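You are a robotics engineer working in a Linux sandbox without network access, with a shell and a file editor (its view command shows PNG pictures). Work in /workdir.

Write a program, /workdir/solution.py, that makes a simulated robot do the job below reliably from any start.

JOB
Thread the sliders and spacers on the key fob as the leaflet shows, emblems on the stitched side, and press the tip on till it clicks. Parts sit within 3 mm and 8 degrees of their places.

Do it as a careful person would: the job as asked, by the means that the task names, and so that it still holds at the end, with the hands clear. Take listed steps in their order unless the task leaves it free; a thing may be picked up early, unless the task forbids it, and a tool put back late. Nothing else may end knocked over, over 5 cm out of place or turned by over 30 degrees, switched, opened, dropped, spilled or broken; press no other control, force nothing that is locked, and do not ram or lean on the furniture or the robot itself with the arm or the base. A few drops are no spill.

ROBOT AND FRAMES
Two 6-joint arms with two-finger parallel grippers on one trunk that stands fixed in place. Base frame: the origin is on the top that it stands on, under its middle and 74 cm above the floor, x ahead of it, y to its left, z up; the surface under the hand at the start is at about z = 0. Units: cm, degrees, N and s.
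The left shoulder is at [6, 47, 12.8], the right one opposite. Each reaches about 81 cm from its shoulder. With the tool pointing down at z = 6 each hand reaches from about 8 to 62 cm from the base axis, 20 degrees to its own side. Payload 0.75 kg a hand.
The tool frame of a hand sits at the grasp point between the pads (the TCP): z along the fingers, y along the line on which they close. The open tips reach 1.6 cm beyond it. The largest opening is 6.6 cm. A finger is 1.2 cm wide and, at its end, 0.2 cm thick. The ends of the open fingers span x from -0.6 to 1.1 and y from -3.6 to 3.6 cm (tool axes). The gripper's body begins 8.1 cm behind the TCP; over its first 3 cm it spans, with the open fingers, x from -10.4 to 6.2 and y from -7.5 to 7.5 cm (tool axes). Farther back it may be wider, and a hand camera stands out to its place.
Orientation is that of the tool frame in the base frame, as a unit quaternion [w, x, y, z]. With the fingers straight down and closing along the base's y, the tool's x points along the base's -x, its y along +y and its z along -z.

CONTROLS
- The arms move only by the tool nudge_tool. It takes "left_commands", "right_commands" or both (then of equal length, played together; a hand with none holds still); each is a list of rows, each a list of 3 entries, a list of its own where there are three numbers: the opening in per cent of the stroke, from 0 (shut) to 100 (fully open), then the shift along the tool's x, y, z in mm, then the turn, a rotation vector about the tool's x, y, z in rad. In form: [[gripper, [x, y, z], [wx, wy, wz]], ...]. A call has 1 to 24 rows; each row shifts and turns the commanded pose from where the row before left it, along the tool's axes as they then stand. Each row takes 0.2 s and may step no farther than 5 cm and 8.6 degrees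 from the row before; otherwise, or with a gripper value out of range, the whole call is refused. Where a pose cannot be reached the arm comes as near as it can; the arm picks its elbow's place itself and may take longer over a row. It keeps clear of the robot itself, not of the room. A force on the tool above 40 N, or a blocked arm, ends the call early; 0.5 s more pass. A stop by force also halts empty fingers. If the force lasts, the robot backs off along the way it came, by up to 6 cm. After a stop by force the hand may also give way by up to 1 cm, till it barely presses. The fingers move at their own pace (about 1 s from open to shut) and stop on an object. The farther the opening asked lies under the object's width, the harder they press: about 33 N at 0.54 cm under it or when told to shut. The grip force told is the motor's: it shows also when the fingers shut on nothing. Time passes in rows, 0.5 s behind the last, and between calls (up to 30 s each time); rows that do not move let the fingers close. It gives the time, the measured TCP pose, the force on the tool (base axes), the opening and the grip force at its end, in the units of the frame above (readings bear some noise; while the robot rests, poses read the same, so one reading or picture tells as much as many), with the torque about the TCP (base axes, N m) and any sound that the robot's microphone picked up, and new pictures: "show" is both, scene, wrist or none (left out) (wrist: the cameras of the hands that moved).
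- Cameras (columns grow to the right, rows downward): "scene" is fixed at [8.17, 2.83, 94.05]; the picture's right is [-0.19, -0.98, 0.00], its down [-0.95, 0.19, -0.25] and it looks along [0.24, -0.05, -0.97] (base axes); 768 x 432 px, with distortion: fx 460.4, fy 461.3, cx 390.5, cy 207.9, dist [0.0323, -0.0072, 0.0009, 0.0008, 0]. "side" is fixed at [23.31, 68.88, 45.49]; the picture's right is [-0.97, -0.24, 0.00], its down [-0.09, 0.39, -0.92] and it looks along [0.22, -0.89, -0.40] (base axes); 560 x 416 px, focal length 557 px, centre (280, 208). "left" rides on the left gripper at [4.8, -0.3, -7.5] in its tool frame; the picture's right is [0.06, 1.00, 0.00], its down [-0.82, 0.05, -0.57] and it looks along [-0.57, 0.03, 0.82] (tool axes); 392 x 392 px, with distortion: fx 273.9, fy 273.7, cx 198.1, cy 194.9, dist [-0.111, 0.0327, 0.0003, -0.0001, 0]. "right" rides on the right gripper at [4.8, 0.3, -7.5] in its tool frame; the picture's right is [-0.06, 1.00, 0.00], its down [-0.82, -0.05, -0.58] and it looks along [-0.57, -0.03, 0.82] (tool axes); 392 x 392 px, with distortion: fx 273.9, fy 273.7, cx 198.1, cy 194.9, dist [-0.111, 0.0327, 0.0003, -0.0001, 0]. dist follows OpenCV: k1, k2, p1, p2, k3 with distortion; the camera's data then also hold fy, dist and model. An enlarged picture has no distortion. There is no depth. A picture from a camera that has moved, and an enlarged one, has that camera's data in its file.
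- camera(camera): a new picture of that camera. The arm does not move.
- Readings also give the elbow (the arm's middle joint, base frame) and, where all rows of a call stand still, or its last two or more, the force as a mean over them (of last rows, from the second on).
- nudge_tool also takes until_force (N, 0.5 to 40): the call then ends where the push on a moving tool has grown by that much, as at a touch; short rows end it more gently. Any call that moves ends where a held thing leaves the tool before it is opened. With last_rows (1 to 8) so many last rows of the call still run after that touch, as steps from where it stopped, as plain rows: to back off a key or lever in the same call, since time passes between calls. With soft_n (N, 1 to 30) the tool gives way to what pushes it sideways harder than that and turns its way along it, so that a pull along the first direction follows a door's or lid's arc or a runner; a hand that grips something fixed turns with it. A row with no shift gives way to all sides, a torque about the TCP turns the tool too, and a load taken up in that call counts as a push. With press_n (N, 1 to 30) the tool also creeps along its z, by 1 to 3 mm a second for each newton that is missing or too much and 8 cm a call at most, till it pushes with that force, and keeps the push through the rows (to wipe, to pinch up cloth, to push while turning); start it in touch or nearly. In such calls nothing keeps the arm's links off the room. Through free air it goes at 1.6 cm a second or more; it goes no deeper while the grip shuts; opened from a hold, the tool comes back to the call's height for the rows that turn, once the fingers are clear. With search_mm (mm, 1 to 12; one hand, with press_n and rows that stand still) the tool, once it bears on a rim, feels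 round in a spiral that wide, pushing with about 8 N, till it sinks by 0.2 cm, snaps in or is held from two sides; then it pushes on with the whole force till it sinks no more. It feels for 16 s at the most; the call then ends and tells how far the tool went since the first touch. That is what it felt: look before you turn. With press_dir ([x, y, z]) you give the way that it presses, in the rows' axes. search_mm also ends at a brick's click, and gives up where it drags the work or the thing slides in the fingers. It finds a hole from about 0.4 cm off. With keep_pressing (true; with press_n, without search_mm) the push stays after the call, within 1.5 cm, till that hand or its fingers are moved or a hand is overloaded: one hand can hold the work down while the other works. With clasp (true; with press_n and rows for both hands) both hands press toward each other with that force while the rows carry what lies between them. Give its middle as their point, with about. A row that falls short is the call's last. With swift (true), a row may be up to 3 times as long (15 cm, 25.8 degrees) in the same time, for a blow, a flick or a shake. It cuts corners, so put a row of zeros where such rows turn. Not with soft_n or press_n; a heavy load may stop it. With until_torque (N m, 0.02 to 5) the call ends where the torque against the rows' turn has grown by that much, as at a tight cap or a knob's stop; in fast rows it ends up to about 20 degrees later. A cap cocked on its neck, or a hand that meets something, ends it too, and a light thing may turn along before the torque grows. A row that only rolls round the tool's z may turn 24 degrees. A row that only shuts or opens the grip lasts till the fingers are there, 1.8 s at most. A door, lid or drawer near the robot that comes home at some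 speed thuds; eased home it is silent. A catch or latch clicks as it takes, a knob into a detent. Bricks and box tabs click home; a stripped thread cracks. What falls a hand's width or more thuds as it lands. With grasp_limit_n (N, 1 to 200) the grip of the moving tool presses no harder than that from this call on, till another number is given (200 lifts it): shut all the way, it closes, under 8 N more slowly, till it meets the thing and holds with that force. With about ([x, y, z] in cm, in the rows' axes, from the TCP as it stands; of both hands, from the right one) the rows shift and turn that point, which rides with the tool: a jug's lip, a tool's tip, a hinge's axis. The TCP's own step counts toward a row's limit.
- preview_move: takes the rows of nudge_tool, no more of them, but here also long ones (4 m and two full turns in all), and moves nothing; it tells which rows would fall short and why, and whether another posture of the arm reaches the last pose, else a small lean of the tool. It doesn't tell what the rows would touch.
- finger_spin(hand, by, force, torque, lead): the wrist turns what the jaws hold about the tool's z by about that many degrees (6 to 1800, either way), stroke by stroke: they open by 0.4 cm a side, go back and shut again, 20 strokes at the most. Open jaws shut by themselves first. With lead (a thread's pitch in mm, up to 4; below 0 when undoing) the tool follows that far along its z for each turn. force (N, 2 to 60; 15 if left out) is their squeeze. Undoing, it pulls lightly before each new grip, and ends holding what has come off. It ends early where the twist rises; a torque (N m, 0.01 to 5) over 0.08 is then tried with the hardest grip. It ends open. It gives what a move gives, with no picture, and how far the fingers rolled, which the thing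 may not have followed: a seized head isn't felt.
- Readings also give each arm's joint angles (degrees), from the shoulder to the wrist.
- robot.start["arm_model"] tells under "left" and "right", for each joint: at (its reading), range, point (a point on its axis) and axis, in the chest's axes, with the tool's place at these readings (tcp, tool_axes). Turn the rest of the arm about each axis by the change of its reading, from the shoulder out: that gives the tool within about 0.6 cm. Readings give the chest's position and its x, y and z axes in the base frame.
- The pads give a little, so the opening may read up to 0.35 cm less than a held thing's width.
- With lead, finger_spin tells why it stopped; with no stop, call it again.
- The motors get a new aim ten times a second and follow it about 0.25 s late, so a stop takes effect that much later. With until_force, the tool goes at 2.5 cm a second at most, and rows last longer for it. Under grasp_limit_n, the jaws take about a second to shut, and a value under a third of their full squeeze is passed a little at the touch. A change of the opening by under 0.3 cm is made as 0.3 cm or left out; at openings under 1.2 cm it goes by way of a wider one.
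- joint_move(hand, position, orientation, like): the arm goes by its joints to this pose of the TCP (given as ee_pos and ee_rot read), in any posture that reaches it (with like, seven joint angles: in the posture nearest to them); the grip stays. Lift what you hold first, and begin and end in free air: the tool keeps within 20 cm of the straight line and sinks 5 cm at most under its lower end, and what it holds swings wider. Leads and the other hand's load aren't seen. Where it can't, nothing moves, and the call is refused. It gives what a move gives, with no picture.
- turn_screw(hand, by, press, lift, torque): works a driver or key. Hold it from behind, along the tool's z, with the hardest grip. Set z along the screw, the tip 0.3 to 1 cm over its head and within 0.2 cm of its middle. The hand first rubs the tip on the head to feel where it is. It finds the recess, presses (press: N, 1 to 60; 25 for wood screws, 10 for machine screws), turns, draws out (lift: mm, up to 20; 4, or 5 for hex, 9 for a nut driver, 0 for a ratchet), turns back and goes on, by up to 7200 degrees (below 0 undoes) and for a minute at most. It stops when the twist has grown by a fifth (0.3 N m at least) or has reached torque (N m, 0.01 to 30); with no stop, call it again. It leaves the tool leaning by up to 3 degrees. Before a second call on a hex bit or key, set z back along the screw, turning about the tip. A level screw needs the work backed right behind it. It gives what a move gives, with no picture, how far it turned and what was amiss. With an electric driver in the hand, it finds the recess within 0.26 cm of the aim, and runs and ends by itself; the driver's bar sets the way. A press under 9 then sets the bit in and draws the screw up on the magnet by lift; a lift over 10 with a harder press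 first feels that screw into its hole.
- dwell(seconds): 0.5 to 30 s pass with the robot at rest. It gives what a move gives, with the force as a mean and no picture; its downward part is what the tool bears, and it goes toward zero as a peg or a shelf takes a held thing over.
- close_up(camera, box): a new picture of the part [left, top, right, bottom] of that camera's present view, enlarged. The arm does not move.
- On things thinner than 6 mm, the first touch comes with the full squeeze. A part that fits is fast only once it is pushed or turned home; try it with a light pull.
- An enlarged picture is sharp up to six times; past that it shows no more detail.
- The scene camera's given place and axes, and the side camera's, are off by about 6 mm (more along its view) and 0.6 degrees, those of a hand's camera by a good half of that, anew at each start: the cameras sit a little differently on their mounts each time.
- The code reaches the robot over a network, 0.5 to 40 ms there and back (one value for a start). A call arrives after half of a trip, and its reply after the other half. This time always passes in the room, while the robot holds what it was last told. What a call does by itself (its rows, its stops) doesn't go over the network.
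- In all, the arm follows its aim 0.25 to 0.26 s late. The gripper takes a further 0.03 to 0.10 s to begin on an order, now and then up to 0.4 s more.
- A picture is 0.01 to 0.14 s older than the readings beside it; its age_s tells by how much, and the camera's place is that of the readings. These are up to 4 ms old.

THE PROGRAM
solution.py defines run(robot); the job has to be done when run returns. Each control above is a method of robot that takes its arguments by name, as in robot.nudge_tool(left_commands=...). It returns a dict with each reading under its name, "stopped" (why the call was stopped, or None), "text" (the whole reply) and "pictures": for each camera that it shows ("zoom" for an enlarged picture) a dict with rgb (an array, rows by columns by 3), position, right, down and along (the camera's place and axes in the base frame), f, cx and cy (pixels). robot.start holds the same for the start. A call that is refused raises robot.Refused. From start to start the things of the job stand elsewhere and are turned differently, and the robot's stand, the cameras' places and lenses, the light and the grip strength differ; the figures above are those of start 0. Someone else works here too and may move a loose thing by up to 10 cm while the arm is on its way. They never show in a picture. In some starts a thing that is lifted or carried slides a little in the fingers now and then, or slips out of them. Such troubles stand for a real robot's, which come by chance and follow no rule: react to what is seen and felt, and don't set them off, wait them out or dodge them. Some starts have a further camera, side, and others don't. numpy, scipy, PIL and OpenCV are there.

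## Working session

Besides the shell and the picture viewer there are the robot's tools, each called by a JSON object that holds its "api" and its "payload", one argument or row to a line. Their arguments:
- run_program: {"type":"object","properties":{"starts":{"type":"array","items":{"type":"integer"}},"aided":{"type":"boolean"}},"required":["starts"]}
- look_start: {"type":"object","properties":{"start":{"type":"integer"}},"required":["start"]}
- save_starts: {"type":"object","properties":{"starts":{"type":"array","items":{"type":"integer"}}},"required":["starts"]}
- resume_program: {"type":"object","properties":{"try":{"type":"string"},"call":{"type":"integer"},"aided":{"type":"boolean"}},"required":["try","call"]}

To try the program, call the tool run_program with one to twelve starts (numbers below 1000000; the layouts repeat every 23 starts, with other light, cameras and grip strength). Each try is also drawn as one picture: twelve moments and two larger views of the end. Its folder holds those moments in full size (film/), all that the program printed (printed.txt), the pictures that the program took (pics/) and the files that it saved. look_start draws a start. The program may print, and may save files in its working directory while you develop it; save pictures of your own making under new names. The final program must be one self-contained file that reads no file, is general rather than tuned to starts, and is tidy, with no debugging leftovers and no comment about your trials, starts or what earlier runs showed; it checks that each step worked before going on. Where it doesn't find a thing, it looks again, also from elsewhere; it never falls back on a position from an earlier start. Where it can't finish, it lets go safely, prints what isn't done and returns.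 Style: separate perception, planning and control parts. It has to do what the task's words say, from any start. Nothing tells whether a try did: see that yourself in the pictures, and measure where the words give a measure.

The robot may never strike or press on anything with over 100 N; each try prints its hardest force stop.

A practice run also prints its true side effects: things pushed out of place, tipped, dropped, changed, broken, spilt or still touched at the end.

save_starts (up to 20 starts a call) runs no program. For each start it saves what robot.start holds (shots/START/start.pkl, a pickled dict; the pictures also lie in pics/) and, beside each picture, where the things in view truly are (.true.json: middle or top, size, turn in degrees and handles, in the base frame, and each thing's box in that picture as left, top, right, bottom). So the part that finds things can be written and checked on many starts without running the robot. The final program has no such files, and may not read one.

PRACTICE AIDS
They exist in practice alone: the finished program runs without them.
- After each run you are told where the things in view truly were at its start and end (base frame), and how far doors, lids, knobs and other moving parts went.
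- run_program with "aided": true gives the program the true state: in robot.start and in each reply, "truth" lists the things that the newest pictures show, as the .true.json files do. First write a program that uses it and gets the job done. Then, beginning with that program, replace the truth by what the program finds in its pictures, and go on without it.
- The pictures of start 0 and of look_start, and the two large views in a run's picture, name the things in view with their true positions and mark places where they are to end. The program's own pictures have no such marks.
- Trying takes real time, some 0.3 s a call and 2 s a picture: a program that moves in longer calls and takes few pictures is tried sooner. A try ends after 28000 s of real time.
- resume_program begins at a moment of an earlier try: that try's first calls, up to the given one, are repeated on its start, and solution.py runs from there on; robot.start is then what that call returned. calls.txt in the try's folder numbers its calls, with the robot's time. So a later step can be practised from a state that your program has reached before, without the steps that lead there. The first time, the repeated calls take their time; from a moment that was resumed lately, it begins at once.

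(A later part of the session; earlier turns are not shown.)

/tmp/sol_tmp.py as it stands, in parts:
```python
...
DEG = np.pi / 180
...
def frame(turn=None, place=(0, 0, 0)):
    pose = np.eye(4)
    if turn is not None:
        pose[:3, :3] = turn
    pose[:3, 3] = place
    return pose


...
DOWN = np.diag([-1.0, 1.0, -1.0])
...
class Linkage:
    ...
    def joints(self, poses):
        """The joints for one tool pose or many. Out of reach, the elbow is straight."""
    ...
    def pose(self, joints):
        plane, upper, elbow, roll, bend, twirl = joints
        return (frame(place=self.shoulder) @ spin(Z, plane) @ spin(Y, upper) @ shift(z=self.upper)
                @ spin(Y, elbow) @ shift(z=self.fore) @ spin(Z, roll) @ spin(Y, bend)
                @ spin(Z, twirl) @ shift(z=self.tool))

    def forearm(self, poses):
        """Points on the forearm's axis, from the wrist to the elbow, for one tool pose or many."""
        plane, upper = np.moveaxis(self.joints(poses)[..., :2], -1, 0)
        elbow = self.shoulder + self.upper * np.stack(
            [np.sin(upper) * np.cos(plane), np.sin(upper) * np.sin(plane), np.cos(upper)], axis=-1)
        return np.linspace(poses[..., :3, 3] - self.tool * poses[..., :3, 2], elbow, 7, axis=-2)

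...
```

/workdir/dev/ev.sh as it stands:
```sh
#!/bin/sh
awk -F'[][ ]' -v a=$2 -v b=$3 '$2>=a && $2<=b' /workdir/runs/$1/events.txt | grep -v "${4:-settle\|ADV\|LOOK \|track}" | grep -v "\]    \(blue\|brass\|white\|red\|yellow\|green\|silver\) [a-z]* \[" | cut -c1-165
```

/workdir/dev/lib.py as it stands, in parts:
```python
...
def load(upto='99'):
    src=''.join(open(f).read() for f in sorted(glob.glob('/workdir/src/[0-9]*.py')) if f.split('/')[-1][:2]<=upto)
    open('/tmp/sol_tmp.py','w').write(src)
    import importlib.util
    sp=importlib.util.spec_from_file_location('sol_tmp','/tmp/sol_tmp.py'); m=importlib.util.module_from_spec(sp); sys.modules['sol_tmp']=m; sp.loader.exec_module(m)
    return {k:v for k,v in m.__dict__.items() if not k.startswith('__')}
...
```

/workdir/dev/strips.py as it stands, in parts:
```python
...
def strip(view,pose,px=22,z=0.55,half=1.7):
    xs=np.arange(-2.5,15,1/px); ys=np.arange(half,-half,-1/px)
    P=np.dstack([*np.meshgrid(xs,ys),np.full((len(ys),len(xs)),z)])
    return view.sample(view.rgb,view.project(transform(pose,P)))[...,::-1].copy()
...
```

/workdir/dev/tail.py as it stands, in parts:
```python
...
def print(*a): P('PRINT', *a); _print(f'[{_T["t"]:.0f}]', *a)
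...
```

```bash
cd /workdir && dev/ev.sh 023_start306 300 470 "settle" | cut -c1-200 | head -100
```

```text
[303 L35 c210] INSPECT blue slider [25.83 -8.05  1.95]
[313 L36 c216]    sight blue slider merit 12.5 share 0.99 [0.35 0.01 0.  ] [ 0.3 -0.3  0.9] reach 1.4
[313 L36 c216]    emblem 0.6
[313 L36 c216]    learn r moved hand [-0.3  0.   0.1] [0.1 0.3 0.1] thing [ 0.05 -0.   -0.  ] [-0.   0.   0.7] err [ 0.89 -2.8   0.51] [1.9 0.1 3.1]
[313 L36 c216] HOLD_FOB
[323 L37 c221]    track 0.84 len 28.7 [ 0.   -0.01  0.16] [-0.4  0.3 -0.3] chi 0.2
[323 L37 c221]    learn l moved hand [-0.04 -0.01 -0.08] [0.2 0.2 0.1] thing [-0.02  0.    0.02] [-0.1 -0.  -0.2] err [-1.39 -2.44 -1.03] [ 3.1 -3.5 -0.4]
[328 L38 c226]    track 0.81 len 25.0 [ 0.02 -0.06  0.04] [0.  0.1 0. ] chi 0.0
[328 L38 c226]    learn l moved hand [-0.03 -0.01 -0.02] [ 0. -0. -0.] thing [0.02 0.01 0.01] [-0.  0.  0.] err [-1.5  -2.42 -1.05] [ 3.3 -3.4 -0.6]
[335 L38 c231]    close 2.2 2.2 24.8
[336 L39 c234]    track 0.79 len 21.7 [-0.07 -0.28  0.05] [-0.   0.2  1. ] chi 0.6
[336 L39 c234] APPROACH right lean 28 open 3.7 cost 0.1 blue slider [25.87 -8.05  1.95]
[343 L40 c237]    sight blue slider merit 15.6 share 0.88 [ 0.13  0.03 -0.04] [ 0.8 -1.1  0.4] reach 1.4
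[343 L40 c237]    emblem 0.59
[343 L40 c237]    learn r moved hand [-0.09 -0.01  0.05] [-0.2  0.4  0.2] thing [ 0.01  0.01 -0.  ] [ 0.  -0.   0.1] err [ 0.91 -3.04  0.35] [0.4 0.2 3. ]
[343 L40 c237] TAKE right lean 28 open 3.7 cost 0.1 blue slider [25.89 -8.05  1.95]
[348 L40 c243]    close 2.3 2.23 25.2
[350 L40 c244] THREAD
[356 L41 c248]    track 0.92 len 12.4 [-0.05 -0.    0.07] [ 0.1 -0.8 -0.3] chi 0.3
[356 L41 c248]    track 0.8 len 17.6 [ 0.14 -1.01 -0.41] [ 0.4  0.6 -1.6] chi 11.4
[356 L41 c248]   LOOK [-2.94  0.93  0.34] [ 0.4 -1.7  1.3] F [ 0. -1.  4.] Fl [-1. -1. -2.] fob z 3.42 tilt [-0.9 -0.2] sd [0.04 0.21 0.1 ]
[362 L41 c250]   ADV -1.9 [0.   0.02] -> [-1.87 -0.22  0.03] [-0.2 -0.5  0.3] F [-8.  6. -0.] Fl [-1. -0. -2.] left moved [ 0.    0.   -0.01]
[362 L41 c251]   ADV -1.45 [0.   0.02] -> [-1.49  0.05  0.04] [-0.1 -0.4  0.3] F [-7.  6.  0.] Fl [-1. -1. -2.] left moved [0. 0. 0.]
[362 L42 c252]    track 0.94 len 12.4 [-0.01 -0.    0.01] [-0.  -0.3 -0. ] chi 0.0
[362 L42 c252]    track 0.76 len 20.5 [ 0.27 -0.03 -0.22] [-0.1 -0.5  0.5] chi 4.4
[362 L42 c252]   LOOK [-1.62  0.08  0.19] [-0.1 -0.4 -0.1] F [-7.  6.  0.] Fl [-1. -1. -2.] fob z 3.32 tilt [-0.8 -0.2] sd [0.02 0.15 0.08]
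[366 L42 c253]   ADV -0.85 [0.   0.02] -> [-1.12  0.05  0.09] [ 0.2  0.2 -0.5] F [-9.  6.  0.] Fl [ 1. -1. -2.] left moved [ 0.1  -0.15  0.01]
[367 L42 c254]   ADV -0.3 [0.   0.02] -> [-1.19  0.08 -0.12] [ 0.6  0.6 -1.1] F [-14.   6.   2.] Fl [ 3. -2.  1.] left moved [ 0.39 -0.43 -0.05]
[367 L43 c255]    track 0.95 len 12.5 [-0.01 -0.    0.01] [-0.  -0.1 -0. ] chi 0.0
[367 L43 c255]    track 0.6 len 22.0 [ 0.13 -0.02 -0.1 ] [0.1 0.1 0.1] chi 1.4
[367 L43 c255]    track 0.78 len 21.4 [ 0.12  0.   -0.33] [ 0.1 -0.9 -0.2] chi 0.5
[367 L43 c255]   LOOK [-1.27  0.08  0.21] [ 0.5  1.3 -0.9] F [-14.   6.   2.] Fl [ 3. -2.  1.] fob z 2.95 tilt [ 0.2 -0.7] sd [0.02 0.19 0.1 ]
[367 L43 c255]   BACK OFF
[373 L44 c257]    track 0.95 len 12.6 [-0.02 -0.    0.01] [ 0.1  0.1 -0. ] chi 0.0
[373 L44 c257]    track 0.77 len 21.3 [ 0.15 -0.14  0.07] [ 0.  -0.2  0.1] chi 1.7
[373 L44 c257]   LOOK [-2.66 -0.41 -0.02] [-0.1  1.5 -1. ] F [ 9. -7. -4.] Fl [ 1.  0. -2.] fob z 3.14 tilt [ 0.  -0.1] sd [0.02 0.16 0.08]
[377 L44 c259]   ADV -1.9 [0.   0.02] -> [-2.21 -0.   -0.02] [ 0.1 -0.1 -0.2] F [-1.  0. -3.] Fl [ 0.  0. -2.] left moved [-0.   -0.01  0.01]
[378 L44 c260]   ADV -1.45 [0.   0.02] -> [-1.51 -0.02  0.56] [-0.5 -0.7 -0.4] F [-8.  4. -1.] Fl [ 0.  0. -1.] left moved [-0.01 -0.    0.01]
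[378 L45 c261]    track 0.93 len 12.3 [-0.01 -0.    0.  ] [ 0.   0.3 -0.1] chi 0.0
[378 L45 c261]    track 0.76 len 18.7 [ 0.08 -0.07 -0.13] [-0.  -0.1  0. ] chi 2.5
[378 L45 c261]   LOOK [-1.51  0.04  0.63] [-0.5 -0.6 -0.4] F [-8.  4. -1.] Fl [ 0.  0. -1.] fob z 3.11 tilt [-0.1 -0.1] sd [0.02 0.14 0.07]
[381 L45 c262]   ADV -0.85 [0.   0.02] -> [-1.33  0.05  0.16] [-0.4 -0.1 -0.7] F [-11.   5.   2.] Fl [ 2.  0. -0.] left moved [ 0.24 -0.28  0.  ]
[383 L45 c263]   ADV -0.3 [0.   0.02] -> [-1.35  0.05 -0.18] [-0.3  0.4 -1.9] F [-15.   7.   1.] Fl [ 5. -1.  0.] left moved [ 0.41 -0.46 -0.07]
[383 L46 c264]    track 0.94 len 12.4 [ 0.02 -0.   -0.01] [-0.  0. -0.] chi 0.0
[383 L46 c264]    track 0.59 len 21.3 [ 0.14 -0.04 -0.02] [-0.1  0.2  0.1] chi 2.0
[383 L46 c264]    track 0.73 len 20.7 [-0.03  0.27 -0.53] [ 0. -2.  0.] chi 1.8
[383 L46 c264]   LOOK [-1.26 -0.21  0.37] [-0.4  2.3 -1.9] F [-15.   7.   2.] Fl [ 5. -1.  0.] fob z 2.5 tilt [ 2.1 -0.3] sd [0.02 0.2  0.1 ]
[383 L46 c264]   BACK OFF
[390 L47 c266]    track 0.94 len 12.5 [ 0.01 -0.   -0.01] [ 0.1 -0.1 -0. ] chi 0.0
[390 L47 c266]    track 0.79 len 19.3 [ 0.06 -0.13  0.09] [-0.4 -0.2  0.1] chi 1.4
[390 L47 c266]   LOOK [-2.53 -1.15  0.18] [-0.6  2.3 -0.8] F [10. -8. -4.] Fl [ 1.  2. -2.] fob z 2.63 tilt [ 2.2 -0.1] sd [0.02 0.18 0.09]
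[394 L47 c268]   ADV -1.9 [0.   0.12] -> [-2.06  0.19  0.02] [-0.1 -0.1 -0.1] F [-1.  0. -6.] Fl [0. 1. 0.] left moved [ 0.   -0.01  0.01]
[395 L47 c269]   ADV -1.45 [0.   0.12] -> [-1.46 -0.    0.53] [-0.4 -0.6 -0.2] F [-4.  3. -1.] Fl [0. 1. 0.] left moved [-0.01  0.    0.  ]
[395 L48 c270]    track 0.92 len 12.3 [-0.  0. -0.] [-0.   0.1 -0. ] chi 0.0
[395 L48 c270]    track 0.74 len 18.7 [ 0.11  0.13 -0.12] [ 0.1 -0.1 -0.1] chi 4.5
[395 L48 c270]   LOOK [-1.5  -0.12  0.6 ] [-0.4 -0.6 -0.2] F [-4.  3. -1.] Fl [0. 1. 0.] fob z 2.62 tilt [ 2.1 -0.1] sd [0.02 0.15 0.07]
[398 L48 c271]   ADV -0.85 [0.   0.12] -> [-0.67 -0.07  0.62] [-0.4 -0.9 -0.1] F [-9.  5.  4.] Fl [ 1.  1. -2.] left moved [-0.03 -0.02  0.01]
[400 L48 c272]   ADV -0.3 [0.   0.12] -> [-0.46 -0.08  0.2 ] [-0.6 -0.7 -0.1] F [-8.  4.  3.] Fl [-0. -0. -1.] left moved [-0.   -0.01 -0.01]
[400 L49 c273]    track 0.92 len 12.3 [-0. -0.  0.] [-0.1 -0.1 -0. ] chi 0.0
[400 L49 c273]    track 0.63 len 16.3 [-0.05 -0.06  0.04] [-0.  -0.1  0. ] chi 1.2
[400 L49 c273]    track 0.73 len 18.0 [ 0.45 -0.   -0.52] [ 0.2 -1.5 -0.1] chi 1.5
[400 L49 c273]   LOOK [-0.79 -0.08  0.69] [-0.7  0.6  0. ] F [-8.  4.  4.] Fl [-0. -0. -1.] fob z 2.16 tilt [3.5 0. ] sd [0.02 0.39 0.14]
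[400 L49 c273]   BACK OFF
[406 L50 c275]    track 0.93 len 12.4 [ 0.01 -0.   -0.  ] [ 0.  -0.2 -0. ] chi 0.0
[406 L50 c275]    track 0.75 len 24.0 [-0.11  0.03 -0.17] [ 0.1 -1.3  0.1] chi 1.8
[406 L50 c275]   LOOK [-2.7  -0.11  0.88] [-0.4  1.5 -0.1] F [ 9. -8. -5.] Fl [ 0.  0. -0.] fob z 2.05 tilt [ 4.6 -0. ] sd [0.02 0.17 0.08]
[411 L50 c277]   ADV -1.9 [ 0.  -0.1] -> [-2.24 -0.26  0.28] [-0.  -0.3 -0.7] F [-11.   7.  16.] Fl [-0.  0. -0.] left moved [ 0.   -0.01  0.01]
[412 L50 c278]   ADV -1.45 [ 0.  -0.1] -> [-1.53 -0.54  0.22] [-0.2 -0.7 -1.2] F [-12.   5.  17.] Fl [ 0.  0. -0.] left moved [0. 0. 0.]
[412 L51 c279]    track 0.94 len 12.2 [0.01 0.   0.  ] [ 0.1  1.1 -0.1] chi 0.5
[412 L51 c279]    track 0.76 len 19.7 [ 0.03 -0.02  0.02] [ 0.  -0.4  0. ] chi 1.4
[412 L51 c279]   LOOK [-1.52 -0.53  0.2 ] [-0.2  0.1 -1.2] F [-12.   5.  17.] Fl [ 0.  0. -0.] fob z 2.11 tilt [4.8 0. ] sd [0.02 0.14 0.06]
[416 L51 c280]   ADV -0.85 [ 0.  -0.1] -> [-1.41 -0.39  0.21] [-0.1  0.  -1.9] F [-17.   6.  23.] Fl [ 2. -0. -1.] left moved [ 0.18 -0.23 -0.04]
[417 L51 c281]   ADV -0.3 [ 0.  -0.1] -> [-1.42 -0.06  0.32] [ 0.1  0.4 -3.2] F [-25.   9.  27.] Fl [ 7. -2.  0.] left moved [ 0.54 -0.59 -0.12]
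[417 L52 c282]    track 0.93 len 12.2 [-0. -0. -0.] [ 0.1  0.7 -0. ] chi 0.1
[417 L52 c282]    track 0.67 len 20.2 [ 0.06  0.12 -0.  ] [ 0.1  0.2 -0.1] chi 3.5
[417 L52 c282]    track 0.76 len 20.4 [0.02 0.22 0.02] [ 0.1 -0.2 -1.4] chi 0.6
[417 L52 c282]   LOOK [-1.43 -0.31  0.29] [ 0.1  0.9 -1.8] F [-25.   8.  27.] Fl [ 7. -2.  0.] fob z 1.99 tilt [ 5.3 -0.5] sd [0.02 0.2  0.08]
[417 L52 c282]   BACK OFF
[424 L53 c284]    track 0.94 len 12.1 [-0.  0. -0.] [ 0.1  0.6 -0. ] chi 0.1
[424 L53 c284]    track 0.81 len 17.2 [-0.05 -0.13  0.16] [-0.   0.6  0.3] chi 2.2
[424 L53 c284]   LOOK [-2.11 -1.1   0.23] [-0.9  0.3 -1.6] F [ 9. -7. -4.] Fl [ 1.  1. -1.] fob z 2.16 tilt [4.6 0.4] sd [0.02 0.19 0.08]
[428 L53 c286]   ADV -1.9 [0.12 0.  ] -> [-2.37 -0.34  0.18] [-0.4 -0.4 -0.7] F [ 2. -7.  1.] Fl [ 1.  1. -0.] left moved [-0.01 -0.    0.01]
[430 L53 c287]   ADV -1.45 [0.12 0.  ] -> [-1.35  1.11  0.05] [-0.1 -0.3 -0. ] F [-8.  5.  4.] Fl [2. 1. 1.] left moved [-0.01 -0.01  0.  ]
[430 L54 c288]    track 0.94 len 12.1 [ 0. -0. -0.] [-0.1  0.4 -0. ] chi 0.1
[430 L54 c288]    track 0.8 len 13.3 [-0.08 -0.08 -0.03] [-0.1  0.1 -0.1] chi 2.5
[430 L54 c288]   LOOK [-1.27  1.18  0.06] [ 0.1 -0.2  0. ] F [-8.  5.  4.] Fl [2. 1. 1.] fob z 2.21 tilt [4.4 0.2] sd [0.03 0.16 0.07]
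[433 L54 c289]   ADV -0.85 [0.12 0.  ] -> [-1.28  1.18  0.08] [ 0.4  0.  -0.2] F [-13.  10.   6.] Fl [ 4.  0. -2.] left moved [ 0.37 -0.5  -0.04]
[435 L54 c290]   ADV -0.3 [0.12 0.  ] -> [-1.3   1.03  0.15] [ 0.3  0.4 -1.4] F [-16.  11.   7.] Fl [ 8. -3. -1.] left moved [ 0.61 -0.76 -0.08]
[435 L55 c291]    track 0.94 len 12.1 [ 0. -0. -0.] [-0.1  0.2 -0.1] chi 0.0
[435 L55 c291]    track 0.76 len 14.1 [-0.08 -0.1   0.07] [-0.3  0.2  0.1] chi 2.6
[435 L55 c291]   LOOK [-1.28  1.11  0.12] [ 0.4  0.4 -1.4] F [-16.  11.   7.] Fl [ 8. -3. -1.] fob z 2.15 tilt [4.6 0. ] sd [0.03 0.15 0.06]
[435 L55 c291]   BACK OFF
[438 L56 c293]    track 0.95 len 12.1 [-0.  0.  0.] [ 0.   0.1 -0.1] chi 0.0
[438 L56 c293]    track 0.75 len 20.4 [0.22 0.11 0.05] [-0.1 -0.   1. ] chi 4.9
[438 L56 c293]   LOOK [-1.83 -0.36  0.07] [ 0.4 -0.2 -0.3] F [10. -7. -0.] Fl [ 1.  0. -1.] fob z 2.27 tilt [ 4.4 -0. ] sd [0.02 0.15 0.06]
[442 L56 c295]   ADV -1.9 [-0.12  0.  ] -> [-2.4  -0.13  0.03] [ 0.1 -0.  -1. ] F [-1. -0.  0.] Fl [ 1.  1. -1.] left moved [-0.01  0.    0.  ]
[444 L56 c296]   ADV -1.45 [-0.12  0.  ] -> [-1.48 -0.02  0.05] [-0.3  0.  -0.4] F [-7.  7.  1.] Fl [ 1. -0.  0.] left moved [-0.01  0.    0.01]
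[444 L57 c297]    track 0.95 len 12.2 [-0.02 -0.    0.01] [-0.1 -0.1 -0. ] chi 0.0
[444 L57 c297]    track 0.78 len 19.5 [ 0.   -0.09 -0.05] [ 0.1 -0.1  0.1] chi 2.4
[444 L57 c297]   LOOK [-1.46  0.06  0.09] [-0.4  0.  -0.5] F [-7.  7.  1.] Fl [ 1. -0.  0.] fob z 2.31 tilt [4.3 0. ] sd [0.02 0.13 0.05]
```

```bash
cd /workdir && ls runs/023_start320 runs/023_start320/film | head -40; sed -n 485,492p runs/023_start320/calls.txt | cut -c1-300; cat dev/pl.py | head -40; cat dev/lib.py | head -60
```

```text
runs/023_start320:
calls.txt
events.txt
film
film.png
log.pkl
pics
printed.txt
solution.py

runs/023_start320/film:
00_0s.png
01_60s.png
02_103s.png
03_145s.png
04_208s.png
05_288s.png
06_450s.png
07_624s.png
08_845s.png
09_988s.png
10_1156s.png
11_1314s.png
485 701.9 s close_up
486 702.1 s close_up
487 703.4 s nudge_tool
488 706.3 s nudge_tool
489 708.2 s nudge_tool
490 708.9 s nudge_tool
491 709.9 s nudge_tool
492 710.6 s nudge_tool
import sys,glob,pickle,time; sys.path.insert(0,'/workdir/dev')
from lib import *; G=load('40'); globals().update(G)
KIND={k.name:k for k in LEAFLET_ORDER}
st=pickle.load(open('/workdir/shots/0/start.pkl','rb')); LK={h:Linkage(st,h) for h in (LEFT,RIGHT)}
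def load_from(ld):
    kinds=tuple(KIND[n] for n in ld[0])
    if len(ld)==2: return Load(kinds,tuple(ld[1]))
    ends=ld[1]+np.cumsum([k.length for k in kinds[::-1]])[::-1]; ends[:-1]+=ld[2]
    return Load(kinds,tuple(e-k.length for e,k in zip(ends,kinds)))
def bench_from(d):
    return Bench(d['board'],d['leaflet'],d['fob'],[Part(KIND[n],p,e,o) for n,p,e,o in d['loose']],load_from(d['load']))
import sys,glob; sys.path.insert(0,'/workdir')
import numpy as np
np.set_printoptions(precision=3,suppress=True,linewidth=200)
def load(upto='99'):
    src=''.join(open(f).read() for f in sorted(glob.glob('/workdir/src/[0-9]*.py')) if f.split('/')[-1][:2]<=upto)
    open('/tmp/sol_tmp.py','w').write(src)
    import importlib.util
    sp=importlib.util.spec_from_file_location('sol_tmp','/tmp/sol_tmp.py'); m=importlib.util.module_from_spec(sp); sys.modules['sol_tmp']=m; sp.loader.exec_module(m)
    return {k:v for k,v in m.__dict__.items() if not k.startswith('__')}
def draw(G,view,items,point=None,radius=2.2,px=300,covers=(),text=None):
    import cv2
    if point is None: point=items[0][1][:3,3]
    v=view.around(point,radius,px/2/radius)
    im=v.rgb[...,::-1].astype(np.float32)/255
    im=np.ascontiguousarray((np.clip(im/np.percentile(im,99.5),0,1)**.7*255).astype(np.uint8))
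    for e,T in items:
        l=G['outline'](v,e,T,covers)
        for q,w in zip(l.pixels,l.weights):
            if w>0.2: cv2.circle(im,(int(round(q[0])),int(round(q[1]))),0 if px<260 else 1,(0,255,0) ,-1)
    if text: cv2.putText(im,text,(2,12),0,.42,(255,255,0),1)
    return im
```

```bash
cd /workdir/dev && cat > blk.py <<'E'
from pl import *
L=pickle.load(open('/workdir/runs/023_start320/log.pkl','rb'))
for m in L['moves']:
    if m['h']=='right' and (698<m['t']<710 or 757<m['t']<766 or 805<m['t']<814 or 883<m['t']<892):
        lk=LK['right']
        print(round(m['t'],1),'q0',(m['q0']/DEG).round(0),'q1',(m['q1']/DEG).round(0),'pos',lk.pose(m['q1'])[:3,3].round(1),'elbow',lk.forearm(lk.pose(m['q1']))[-1].round(1),len(m['path']),m['F'])
        if len(m['path'])>6:
            for p in m['path']: print('     ',(lk.joints(p)/DEG).round(0),p[:3,3].round(1),lk.forearm(p)[-1].round(1))
import glob,re
for f in sorted(glob.glob('/workdir/runs/*/events.txt')):
    for l in open(f):
        if 'STOPPED' in l: print(f.split('/')[-2],l[:170].strip())
E
python3 blk.py
```

```text
700.9 q0 [ 60.  40.  71.  19.  43. -32.] q1 [ 80.  28.  89. -27.  46.  68.] pos [21.  -1.3  8.3] elbow [  8.6 -32.8  39.8] 14 [2.6, 15.1, -1.7]
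      [ 61.  38.  72.  16.  44. -25.] [29.4  3.8  9.4] [ 15.  -30.6  37. ]
      [ 62.  37.  73.  13.  45. -18.] [28.7  3.5  9.4] [ 14.5 -30.7  37.3]
      [ 64.  36.  73.  10.  46. -11.] [28.1  3.1  9.4] [ 14.  -30.8  37.5]
      [65. 36. 74.  7. 46. -4.] [27.4  2.7  9.3] [ 13.5 -30.9  37.7]
      [66. 35. 75.  3. 47.  3.] [26.7  2.3  9.3] [ 13.  -31.   37.9]
      [68. 34. 76.  0. 47. 10.] [26.1  1.9  9.3] [ 12.5 -31.2  38.2]
      [69. 33. 78. -3. 47. 17.] [25.4  1.5  9.2] [ 12.  -31.4  38.4]
      [71. 32. 79. -6. 47. 24.] [24.7  1.1  9.2] [ 11.5 -31.6  38.7]
      [ 72.  32.  81. -10.  47.  31.] [24.1  0.8  9.2] [ 11.  -31.8  38.9]
      [ 74.  31.  82. -13.  47.  38.] [23.4  0.4  9.1] [ 10.4 -32.   39.1]
      [ 75.  30.  84. -16.  46.  46.] [22.7 -0.1  9.1] [  9.9 -32.3  39.4]
      [ 77.  29.  86. -20.  46.  53.] [22.1 -0.5  9. ] [  9.4 -32.6  39.6]
      [ 78.  28.  88. -23.  46.  61.] [21.4 -1.   8.9] [  8.9 -32.9  39.8]
      [ 80.  27.  90. -27.  46.  68.] [20.7 -1.4  8.8] [  8.5 -33.3  40. ]
701.8 q0 [ 80.  28.  89. -27.  46.  68.] q1 [ 80.  30.  90. -29.  45.  70.] pos [21.2 -1.3  7. ] elbow [  8.7 -32.1  39.4] 2 [0.0, 1.2, 4.4]
703.4 q0 [ 80.  30.  90. -29.  45.  70.] q1 [ 80.  29.  89. -27.  47.  69.] pos [21.2 -1.4  8.1] elbow [  8.7 -32.5  39.6] 2 [0.4, 0.5, -7.7]
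708.2 q0 [ 46. -13. 114.  -7.  78.  43.] q1 [  0. -20. 109.   3.  90.   0.] pos [ 25.8 -45.9  21.9] elbow [ -4.4 -47.   41.6] 7 [-5.6, 0.1, -6.4]
      [ 40. -16. 114.  -5.  80.  38.] [ 23.9 -34.2  18.1] [ -0.6 -52.6  42.2]
      [ 34. -18. 114.  -4.  82.  33.] [ 24.4 -36.   19.2] [ -1.9 -52.4  41.9]
      [ 28. -20. 113.  -2.  84.  27.] [ 24.6 -38.   19.8] [ -3.1 -51.8  41.6]
      [ 21. -21. 113.  -1.  85.  21.] [ 24.9 -40.1  20.5] [ -4.1 -50.9  41.4]
      [ 14. -21. 112.   1.  87.  14.] [ 25.1 -42.1  21.2] [ -4.8 -49.6  41.3]
      [  6. -22. 111.   2.  89.   7.] [ 25.3 -44.2  21.8] [ -5.2 -48.2  41.3]
      [ -1. -20. 109.   3.  90.   0.] [ 25.8 -46.3  22. ] [ -4.5 -46.8  41.6]
708.9 q0 [  0. -20. 109.   3.  90.   0.] q1 [ -0. -20. 109.   3.  91.   1.] pos [ 25.6 -46.3  22.2] elbow [ -4.6 -46.9  41.5] 1 [1.1, 1.0, -5.8]
764.4 q0 [ 32. -18. 113.  -5.  83.  32.] q1 [ -1. -21. 110.   3.  91.  -0.] pos [ 25.4 -46.3  22. ] elbow [ -4.7 -46.8  41.5] 5 [-5.5, 0.5, -6.5]
765.1 q0 [ -1. -21. 110.   3.  91.  -0.] q1 [ -1. -20. 109.   3.  91.   0.] pos [ 25.7 -46.4  22.1] elbow [ -4.4 -46.8  41.6] 1 [-5.6, -0.1, -4.5]
812.7 q0 [ 34. -16. 113.  -5.  81.  35.] q1 [ -2. -20. 110.   3.  91.  -0.] pos [ 25.4 -46.5  21.9] elbow [ -4.7 -46.7  41.5] 5 [-5.2, 0.0, -6.2]
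813.4 q0 [ -2. -20. 110.   3.  91.  -0.] q1 [ -2. -20. 109.   3.  91.  -0.] pos [ 25.7 -46.5  22.1] elbow [ -4.4 -46.7  41.6] 1 [-5.7, -1.0, -5.9]
889.5 q0 [ -4. -18. 107.   3.  91.  -2.] q1 [ 79.  27.  90. -27.  45.  68.] pos [21.8 -2.   8.8] elbow [  8.8 -33.5  40.1] 14 [-1.9, -10.3, -0.1]
      [  6. -20. 110.  -0.  87.   9.] [ 26.3 -44.7  21.4] [ -4.5 -48.2  41.5]
      [ 18. -19. 112.  -2.  84.  20.] [ 26.2 -41.3  20. ] [ -3.2 -50.   41.8]
      [ 29. -17. 113.  -5.  81.  30.] [ 25.9 -37.9  19. ] [ -1.8 -51.3  42.1]
      [ 38. -14. 113.  -7.  78.  38.] [ 25.6 -34.6  18. ] [  0.1 -51.7  42.5]
      [ 47. -11. 112. -10.  75.  46.] [ 25.6 -31.   17.5] [  2.1 -51.2  42.9]
      [ 54.  -7. 111. -12.  72.  52.] [ 25.2 -27.7  16.5] [  3.9 -49.9  43.2]
      [ 59.  -2. 109. -15.  69.  57.] [ 24.9 -24.4  15.5] [  5.4 -48.1  43.4]
      [ 64.   2. 107. -17.  66.  61.] [ 24.6 -21.1  14.5] [  6.5 -46.   43.4]
      [ 68.   6. 105. -20.  63.  65.] [ 24.3 -17.9  13.6] [  7.3 -43.8  43.2]
      [ 71.  11. 102. -22.  60.  67.] [ 24.  -14.7  12.6] [  7.9 -41.6  42.9]
      [ 73.  15.  99. -24.  56.  69.] [ 23.7 -11.5  11.6] [  8.3 -39.4  42.4]
      [ 75.  19.  96. -26.  53.  70.] [23.5 -8.3 10.6] [  8.6 -37.3  41.7]
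      [ 76.  23.  93. -28.  49.  69.] [23.3 -5.1  9.7] [  8.9 -35.3  40.9]
      [ 77.  27.  90. -28.  45.  68.] [23.1 -2.   8.7] [  9.1 -33.3  40. ]
890.6 q0 [ 79.  27.  90. -27.  45.  68.] q1 [ 78.  28.  91. -29.  43.  69.] pos [22.3 -2.2  7.1] elbow [  9.1 -32.7  39.7] 3 [-0.7, 2.0, 5.0]
014_start3 [535 L82 c442] STOPPED stopped in row 1 (right hand): the force on the tool passed its limit at 58 N (the readings are from after the stop); the commanded pose is now the
014_start3 [664 L96 c548] STOPPED stopped in row 1 (right hand): the force on the tool passed its limit at 53 N (the readings are from after the stop); the commanded pose is now the
014_start7 [208 L26 c158] STOPPED stopped in row 1 (right hand): the force on the tool passed its limit at 40 N (the readings are from after the stop); the commanded pose is now the
014_start7 [290 L31 c216] STOPPED stopped in row 1 (right hand): the force on the tool passed its limit at 40 N (the readings are from after the stop); the commanded pose is now the
014_start7 [351 L33 c258] STOPPED stopped in row 2 (right hand): the force on the tool passed its limit at 46 N (the readings are from after the stop) (hand on the other arm); the c
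014_start7 [355 L33 c261] STOPPED stopped in row 6 (left hand): the force on the tool passed its limit at 40 N (the readings are from after the stop) (hand on the other arm); the co
014_start7 [357 L33 c263] STOPPED stopped in row 2 (left hand): the force on the tool passed its limit at 40 N (the readings are from after the stop) (hand on the other arm); the co
014_start8 [234 L31 c183] STOPPED stopped in row 7 (right hand): the force on the tool passed its limit at 40 N (the readings are from after the stop); the commanded pose is now the
014_start8 [314 L37 c248] STOPPED stopped in row 1 (right hand): the force on the tool passed its limit at 40 N (the readings are from after the stop); the commanded pose is now the
017_start1 [141 L25 c122] STOPPED stopped in row 2 (right hand): the arm was blocked; the commanded pose is now the measured one
019_start235 [212 L25 c168] STOPPED stopped in row 3 (left hand): the held thing left the tool; the commanded pose is now the measured one
022_start300 [1528 L176 c1026] STOPPED stopped in row 1 (left hand): the force on the tool passed its limit at 40 N (the readings are from after the stop); the commanded pose is now t
022_start302 [996 L122 c732] STOPPED stopped in row 3 (left hand): the held thing left the tool; the commanded pose is now the measured one
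022_start304 [445 L52 c319] STOPPED stopped in row 1 (right hand): the force on the tool passed its limit at 46 N (the readings are from after the stop); the commanded pose is now the
022_start306 [614 L75 c441] STOPPED stopped in row 2 (right hand): the force on the tool passed its limit at 40 N (the readings are from after the stop); the commanded pose is now the
022_start306 [783 L90 c547] STOPPED stopped in row 2 (right hand): the force on the tool passed its limit at 48 N (the readings are from after the stop); the commanded pose is now the
022_start306 [908 L101 c628] STOPPED stopped in row 2 (right hand): the force on the tool passed its limit at 49 N (the readings are from after the stop); the commanded pose is now th
022_start306 [952 L104 c659] STOPPED stopped in row 3 (right hand): the force on the tool passed its limit at 46 N (the readings are from after the stop); the commanded pose is now th
022_start310 [176 L20 c116] STOPPED stopped in row 1 (left hand): the force on the tool passed its limit at 48 N (the readings are from after the stop); the commanded pose is now the
023_start320 [706 L88 c488] STOPPED stopped in row 12 (right hand): the arm was blocked; the commanded pose is now the measured one
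023_start320 [763 L92 c525] STOPPED stopped in row 5 (right hand): the arm was blocked (upper arm on something outside); the commanded pose is now the measured one
023_start320 [811 L96 c561] STOPPED stopped in row 6 (right hand): the arm was blocked; the commanded pose is now the measured one
023_start322 [932 L119 c609] STOPPED stopped in row 2 (right hand): the force on the tool passed its limit at 40 N (the readings are from after the stop); the commanded pose is now th
```

View /workdir/runs/023_start320/film/08_845s.png

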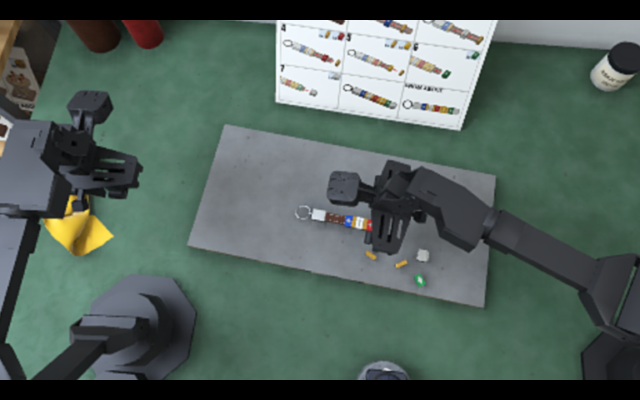

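{"api": "look_start", "payload": {
  "start": 320
}}

```text
time: 0.0
left_ee_pos: [29.62, 19.33, 29.83]
left_ee_rot: [-0.004, 0.001, 1.0, 0.005]
left_force: [-0.1, -1.1, -0.3]
left_moment: [-0.02, 0.01, -0.01]
left_opening: 6.59
left_finger_force: 0.0
left_joint angles: [49.5, 3.2, 0.0, 72.6, 0.0, 105.1, 49.4]
left_elbow: [10.88, 41.22, 42.4]
right_ee_pos: [34.62, -6.94, 22.32]
right_ee_rot: [-0.005, -0.002, 1.0, -0.006]
right_force: [0.8, 0.8, 0.2]
right_moment: [-0.04, -0.05, 0.0]
right_opening: 6.59
right_finger_force: 0.1
right_joint angles: [54.4, 30.3, 0.0, 47.0, 0.1, 103.7, 54.2]
right_elbow: [17.79, -30.51, 35.71]
chest position: [-0.02, -0.0, 12.81]
chest axes: [[1.0, 0.0004, 0.0], [-0.0004, 1.0, 0.0], [0.0, 0.0, 1.0]]
pictures: runs/024_start320/pics/000_scene.png, runs/024_start320/pics/000_right.png, runs/024_start320/pics/000_left.png, runs/024_start320/pics/000_side.png
```

View /workdir/runs/023_start320/film.png

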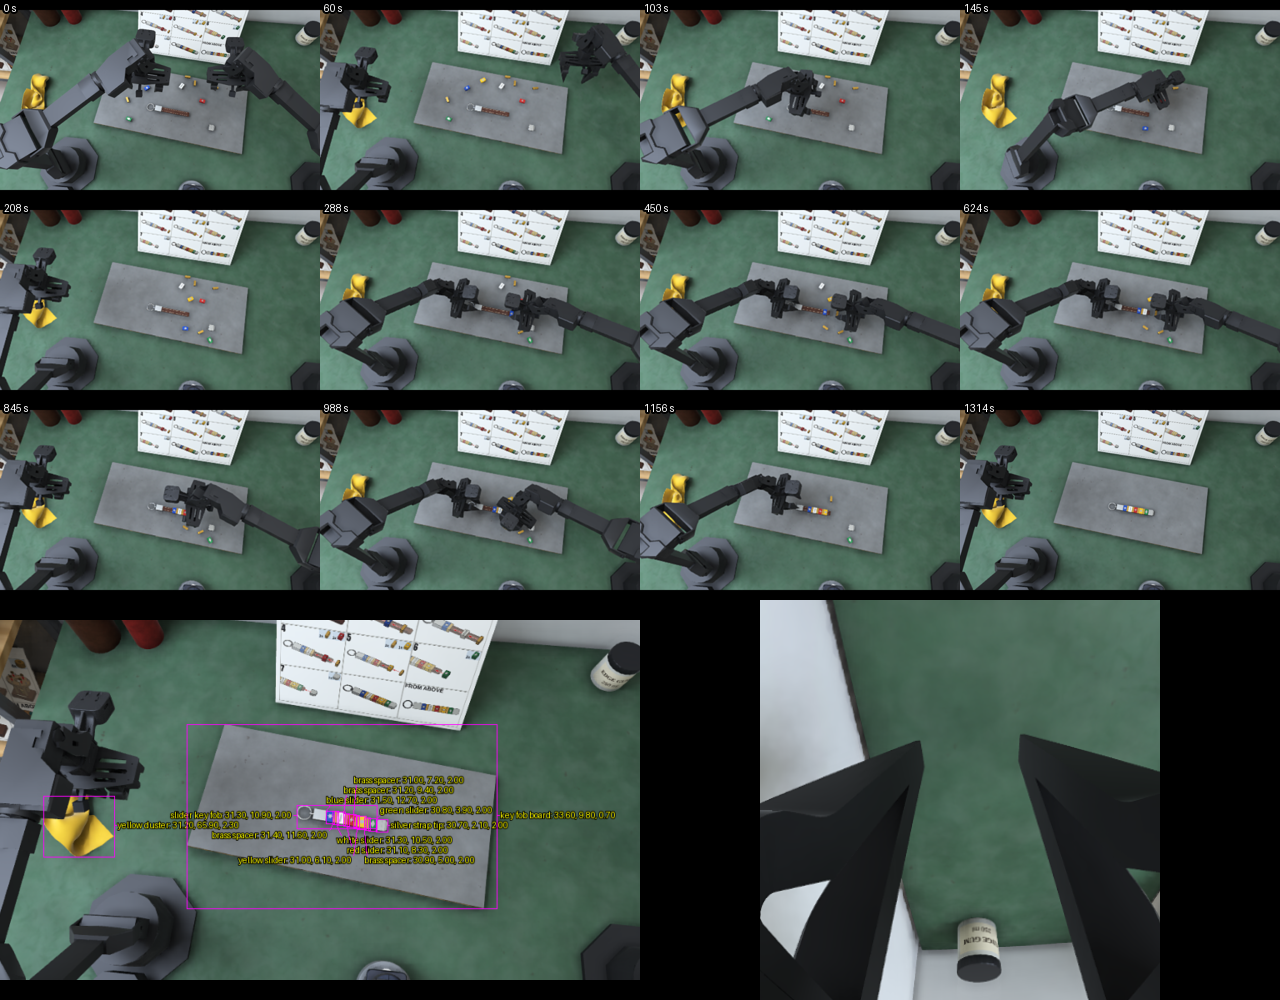

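```bash
cd /workdir/dev && ls ../shots | tr '\n' ' '; cat > by.py <<'E'
from pl import *
import json
seen={}
for d in sorted(glob.glob('/workdir/shots/*'),key=lambda s:int(s.split('/')[-1])):
    n=int(d.split('/')[-1])
    for f in glob.glob(d+'/pics/*.true.json'):
        j=json.load(open(f))
        for t in (j if isinstance(j,list) else j.get('things',[])):
            nm=t['name']
            if any(w in nm for w in('slider','spacer','tip')): continue
            seen[(n%23,nm)]=t
for (n,nm),t in sorted(seen.items()):
    print(n,nm,{k:v for k,v in t.items() if k not in('name','box')})
E
python3 by.py | cut -c1-170 | head -90
cat > elb.py <<'E'
from pl import *
lk=LK['right']
for x,y,z in [(26,48,22),(32,44,22),(34,42,22),(36,41,22),(38,41,22),(34,42,26),(34,42,18),(36,42,28)]:
    p=frame(DOWN,(x,-y,z)); print((x,y,z),(lk.joints(p)/DEG).round(0),lk.forearm(p)[-1].round(1),lk.forearm(p)[0].round(1))
print(lk.upper,lk.fore,lk.tool)
E
python3 elb.py
```

```text
0 1 10 11 12 13 14 15 16 17 18 19 2 20 21 22 23 24 25 3 4 5 6 7 8 9 0 key fob board {'centre': [35.5, -8.5, 0.7], 'size': [60.0, 28.0, 1.4], 'yaw': -90.0, 'tilt': 0, 'foot_top_z': [0.0, 1.4]}
0 key fob leaflet {'centre': [64.8, -3.1, 13.3], 'size': [42.0, 19.3, 26.5], 'yaw': -90.0, 'tilt': 0, 'foot_top_z': [0.0, 26.5]}
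0 yellow duster {'centre': [31.2, 45.9, 2.3], 'corners': [[18.5, 42.3, 1.7], [23.5, 36.8, 0.1], [41.4, 45.2, 0.4], [42.1, 48.5, 0.2]], 'top_z': 6.5, 'own_corners': [[42.1
1 key fob board {'centre': [35.7, 2.2, 0.7], 'size': [60.0, 28.0, 1.4], 'yaw': -90.0, 'tilt': 0, 'foot_top_z': [0.0, 1.4]}
1 key fob leaflet {'centre': [65.8, -2.3, 13.3], 'size': [42.0, 19.3, 26.5], 'yaw': -93.0, 'tilt': 0, 'foot_top_z': [0.0, 26.5]}
2 key fob board {'centre': [35.5, 1.5, 0.7], 'size': [60.0, 28.0, 1.4], 'yaw': -90.0, 'tilt': 0, 'foot_top_z': [0.0, 1.4]}
2 key fob leaflet {'centre': [65.8, -0.6, 13.3], 'size': [42.0, 19.3, 26.5], 'yaw': -95.0, 'tilt': 0, 'foot_top_z': [0.0, 26.5]}
2 yellow duster {'centre': [31.2, 55.9, 2.3], 'corners': [[18.5, 52.3, 1.7], [23.5, 46.8, 0.1], [41.4, 55.2, 0.4], [42.1, 58.5, 0.2]], 'top_z': 6.5, 'own_corners': [[42.1
3 key fob board {'centre': [35.5, 1.5, 0.7], 'size': [60.0, 28.0, 1.4], 'yaw': -90.0, 'tilt': 0, 'foot_top_z': [0.0, 1.4]}
3 key fob leaflet {'centre': [65.8, 1.1, 13.3], 'size': [42.0, 19.3, 26.5], 'yaw': -92.0, 'tilt': 0, 'foot_top_z': [0.0, 26.5]}
4 key fob board {'centre': [35.3, 1.8, 0.7], 'size': [60.0, 28.0, 1.4], 'yaw': -92.0, 'tilt': 0, 'foot_top_z': [0.0, 1.4]}
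4 key fob leaflet {'centre': [65.9, -0.4, 13.3], 'size': [42.0, 19.3, 26.5], 'yaw': -93.0, 'tilt': 0, 'foot_top_z': [0.0, 26.5]}
5 key fob board {'centre': [35.5, -8.5, 0.7], 'size': [60.0, 28.0, 1.4], 'yaw': -90.0, 'tilt': 0, 'foot_top_z': [0.0, 1.4]}
5 key fob leaflet {'centre': [66.9, -9.3, 13.3], 'size': [42.0, 19.3, 26.5], 'yaw': -90.0, 'tilt': 0, 'foot_top_z': [0.0, 26.5]}
5 yellow duster {'centre': [31.2, 45.9, 2.3], 'corners': [[18.5, 42.3, 1.7], [23.5, 36.8, 0.1], [41.4, 45.2, 0.4], [42.1, 48.5, 0.2]], 'top_z': 6.5, 'own_corners': [[42.1
6 key fob board {'centre': [34.2, 7.6, 0.7], 'size': [60.0, 28.0, 1.4], 'yaw': -95.0, 'tilt': 0, 'foot_top_z': [0.0, 1.4]}
6 key fob leaflet {'centre': [66.9, 1.0, 13.3], 'size': [42.0, 19.3, 26.5], 'yaw': -86.0, 'tilt': 0, 'foot_top_z': [0.0, 26.5]}
6 yellow duster {'centre': [31.2, 55.9, 2.3], 'corners': [[18.5, 52.3, 1.7], [23.5, 46.8, 0.1], [41.4, 55.2, 0.4], [42.1, 58.5, 0.2]], 'top_z': 6.5, 'own_corners': [[42.1
7 key fob board {'centre': [33.8, 2.2, 0.7], 'size': [60.0, 28.0, 1.4], 'yaw': -91.0, 'tilt': 0, 'foot_top_z': [0.0, 1.4]}
7 key fob leaflet {'centre': [66.9, -1.0, 13.3], 'size': [42.0, 19.3, 26.5], 'yaw': -90.0, 'tilt': 0, 'foot_top_z': [0.0, 26.5]}
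8 key fob board {'centre': [35.0, 4.6, 0.7], 'size': [60.0, 28.0, 1.4], 'yaw': -92.0, 'tilt': 0, 'foot_top_z': [0.0, 1.4]}
8 key fob leaflet {'centre': [62.2, 13.2, 13.3], 'size': [42.0, 19.3, 26.5], 'yaw': -92.0, 'tilt': 0, 'foot_top_z': [0.0, 26.5]}
8 yellow duster {'centre': [31.2, 60.9, 2.3], 'corners': [[18.5, 57.3, 1.7], [23.5, 51.8, 0.1], [41.4, 60.2, 0.4], [42.1, 63.5, 0.2]], 'top_z': 6.5, 'own_corners': [[42.1
9 key fob board {'centre': [35.6, 5.3, 0.7], 'size': [60.0, 28.0, 1.4], 'yaw': -89.0, 'tilt': 0, 'foot_top_z': [0.0, 1.4]}
9 key fob leaflet {'centre': [63.6, 4.1, 13.3], 'size': [42.0, 19.3, 26.5], 'yaw': -89.0, 'tilt': 0, 'foot_top_z': [0.0, 26.5]}
10 key fob board {'centre': [33.9, -2.0, 0.7], 'size': [60.0, 28.0, 1.4], 'yaw': -93.0, 'tilt': 0, 'foot_top_z': [0.0, 1.4]}
10 key fob leaflet {'centre': [66.1, -2.6, 13.3], 'size': [42.0, 19.3, 26.5], 'yaw': -93.0, 'tilt': 0, 'foot_top_z': [0.0, 26.5]}
10 yellow duster {'centre': [31.2, 50.9, 2.3], 'corners': [[18.5, 47.3, 1.7], [23.5, 41.8, 0.1], [41.4, 50.2, 0.4], [42.1, 53.5, 0.2]], 'top_z': 6.5, 'own_corners': [[42.
11 key fob board {'centre': [35.5, -3.5, 0.7], 'size': [60.0, 28.0, 1.4], 'yaw': -90.0, 'tilt': 0, 'foot_top_z': [0.0, 1.4]}
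11 key fob leaflet {'centre': [65.6, 7.6, 13.3], 'size': [42.0, 19.3, 26.5], 'yaw': -84.0, 'tilt': 0, 'foot_top_z': [0.0, 26.5]}
11 yellow duster {'centre': [31.2, 50.9, 2.3], 'corners': [[18.5, 47.3, 1.7], [23.5, 41.8, 0.1], [41.4, 50.2, 0.4], [42.1, 53.5, 0.2]], 'top_z': 6.5, 'own_corners': [[42.
12 key fob board {'centre': [35.5, 1.5, 0.7], 'size': [60.0, 28.0, 1.4], 'yaw': -90.0, 'tilt': 0, 'foot_top_z': [0.0, 1.4]}
12 key fob leaflet {'centre': [64.5, 5.6, 13.3], 'size': [42.0, 19.3, 26.5], 'yaw': -88.0, 'tilt': 0, 'foot_top_z': [0.0, 26.5]}
13 key fob board {'centre': [35.5, 1.5, 0.7], 'size': [60.0, 28.0, 1.4], 'yaw': -90.0, 'tilt': 0, 'foot_top_z': [0.0, 1.4]}
13 key fob leaflet {'centre': [65.5, -6.4, 13.3], 'size': [42.0, 19.3, 26.5], 'yaw': -96.0, 'tilt': 0, 'foot_top_z': [0.0, 26.5]}
14 key fob board {'centre': [35.5, 6.5, 0.7], 'size': [60.0, 28.0, 1.4], 'yaw': -90.0, 'tilt': 0, 'foot_top_z': [0.0, 1.4]}
14 key fob leaflet {'centre': [65.5, 11.3, 13.3], 'size': [42.0, 19.3, 26.5], 'yaw': -86.0, 'tilt': 0, 'foot_top_z': [0.0, 26.5]}
15 key fob board {'centre': [35.5, -8.5, 0.7], 'size': [60.0, 28.0, 1.4], 'yaw': -90.0, 'tilt': 0, 'foot_top_z': [0.0, 1.4]}
15 key fob leaflet {'centre': [65.6, -5.4, 13.3], 'size': [42.0, 19.3, 26.5], 'yaw': -91.0, 'tilt': 0, 'foot_top_z': [0.0, 26.5]}
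16 key fob board {'centre': [34.3, -1.1, 0.7], 'size': [60.0, 28.0, 1.4], 'yaw': -91.0, 'tilt': 0, 'foot_top_z': [0.0, 1.4]}
16 key fob leaflet {'centre': [65.2, -9.5, 13.3], 'size': [42.0, 19.3, 26.5], 'yaw': -90.0, 'tilt': 0, 'foot_top_z': [0.0, 26.5]}
16 yellow duster {'centre': [31.2, 50.9, 2.3], 'corners': [[18.5, 47.3, 1.7], [23.5, 41.8, 0.1], [41.4, 50.2, 0.4], [42.1, 53.5, 0.2]], 'top_z': 6.5, 'own_corners': [[42.
17 key fob board {'centre': [34.4, 1.8, 0.7], 'size': [60.0, 28.0, 1.4], 'yaw': -91.0, 'tilt': 0, 'foot_top_z': [0.0, 1.4]}
17 key fob leaflet {'centre': [65.7, -8.4, 13.3], 'size': [42.0, 19.3, 26.5], 'yaw': -85.0, 'tilt': 0, 'foot_top_z': [0.0, 26.5]}
17 yellow duster {'centre': [31.2, 55.9, 2.3], 'corners': [[18.5, 52.3, 1.7], [23.5, 46.8, 0.1], [41.4, 55.2, 0.4], [42.1, 58.5, 0.2]], 'top_z': 6.5, 'own_corners': [[42.
18 key fob board {'centre': [35.3, -6.5, 0.7], 'size': [60.0, 28.0, 1.4], 'yaw': -89.0, 'tilt': 0, 'foot_top_z': [0.0, 1.4]}
18 key fob leaflet {'centre': [62.5, -18.8, 13.3], 'size': [42.0, 19.3, 26.5], 'yaw': -92.0, 'tilt': 0, 'foot_top_z': [0.0, 26.5]}
18 yellow duster {'centre': [31.2, 45.9, 2.3], 'corners': [[18.5, 42.3, 1.7], [23.5, 36.8, 0.1], [41.4, 45.2, 0.4], [42.1, 48.5, 0.2]], 'top_z': 6.5, 'own_corners': [[42.
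19 key fob board {'centre': [34.7, 9.9, 0.7], 'size': [60.0, 28.0, 1.4], 'yaw': -90.0, 'tilt': 0, 'foot_top_z': [0.0, 1.4]}
19 key fob leaflet {'centre': [65.7, 5.1, 13.3], 'size': [42.0, 19.3, 26.5], 'yaw': -85.0, 'tilt': 0, 'foot_top_z': [0.0, 26.5]}
19 yellow duster {'centre': [31.2, 60.9, 2.3], 'corners': [[18.5, 57.3, 1.7], [23.5, 51.8, 0.1], [41.4, 60.2, 0.4], [42.1, 63.5, 0.2]], 'top_z': 6.5, 'own_corners': [[42.
20 key fob board {'centre': [34.3, 7.8, 0.7], 'size': [60.0, 28.0, 1.4], 'yaw': -91.0, 'tilt': 0, 'foot_top_z': [0.0, 1.4]}
20 key fob leaflet {'centre': [67.6, 11.0, 13.3], 'size': [42.0, 19.3, 26.5], 'yaw': -88.0, 'tilt': 0, 'foot_top_z': [0.0, 26.5]}
20 yellow duster {'centre': [31.2, 60.9, 2.3], 'corners': [[18.5, 57.3, 1.7], [23.5, 51.8, 0.1], [41.4, 60.2, 0.4], [42.1, 63.5, 0.2]], 'top_z': 6.5, 'own_corners': [[42.
21 key fob board {'centre': [33.6, 9.8, 0.7], 'size': [60.0, 28.0, 1.4], 'yaw': -96.0, 'tilt': 0, 'foot_top_z': [0.0, 1.4]}
21 key fob leaflet {'centre': [65.8, 6.1, 13.3], 'size': [42.0, 19.3, 26.5], 'yaw': -94.0, 'tilt': 0, 'foot_top_z': [0.0, 26.5]}
22 key fob board {'centre': [35.6, 12.5, 0.7], 'size': [60.0, 28.0, 1.4], 'yaw': -90.0, 'tilt': 0, 'foot_top_z': [0.0, 1.4]}
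22 key fob leaflet {'centre': [66.1, 18.7, 13.3], 'size': [42.0, 19.3, 26.5], 'yaw': -86.0, 'tilt': 0, 'foot_top_z': [0.0, 26.5]}
(26, 48, 22) [ -3. -19. 109.   0.  90.  -3.] [ -4.  -46.5  41.7] [ 26. -48.  42.]
(32, 44, 22) [ 7. -7. 99. -0. 88.  7.] [  2.2 -47.4  43.2] [ 32. -44.  42.]
(34, 42, 22) [10. -3. 96.  0. 87. 10.] [  4.5 -47.3  43.4] [ 34. -42.  42.]
(36, 41, 22) [11.  1. 92.  0. 87. 11.] [  6.6 -46.9  43.4] [ 36. -41.  42.]
(38, 41, 22) [11.  5. 88. -0. 87. 11.] [  8.5 -46.5  43.3] [ 38. -41.  42.]
(34, 42, 26) [10. -3. 88. -0. 95. 10.] [  4.6 -47.3  43.4] [ 34. -42.  46.]
(34, 42, 18) [ 10.  -2. 102.   0.  80.  10.] [  5.  -47.2  43.4] [ 34. -42.  38.]
(36, 42, 28) [ 9.  1. 80. -0. 99.  9.] [  6.8 -46.9  43.4] [ 36. -42.  48.]
30.590523042275695 29.99672982176557 19.972443516004745
```

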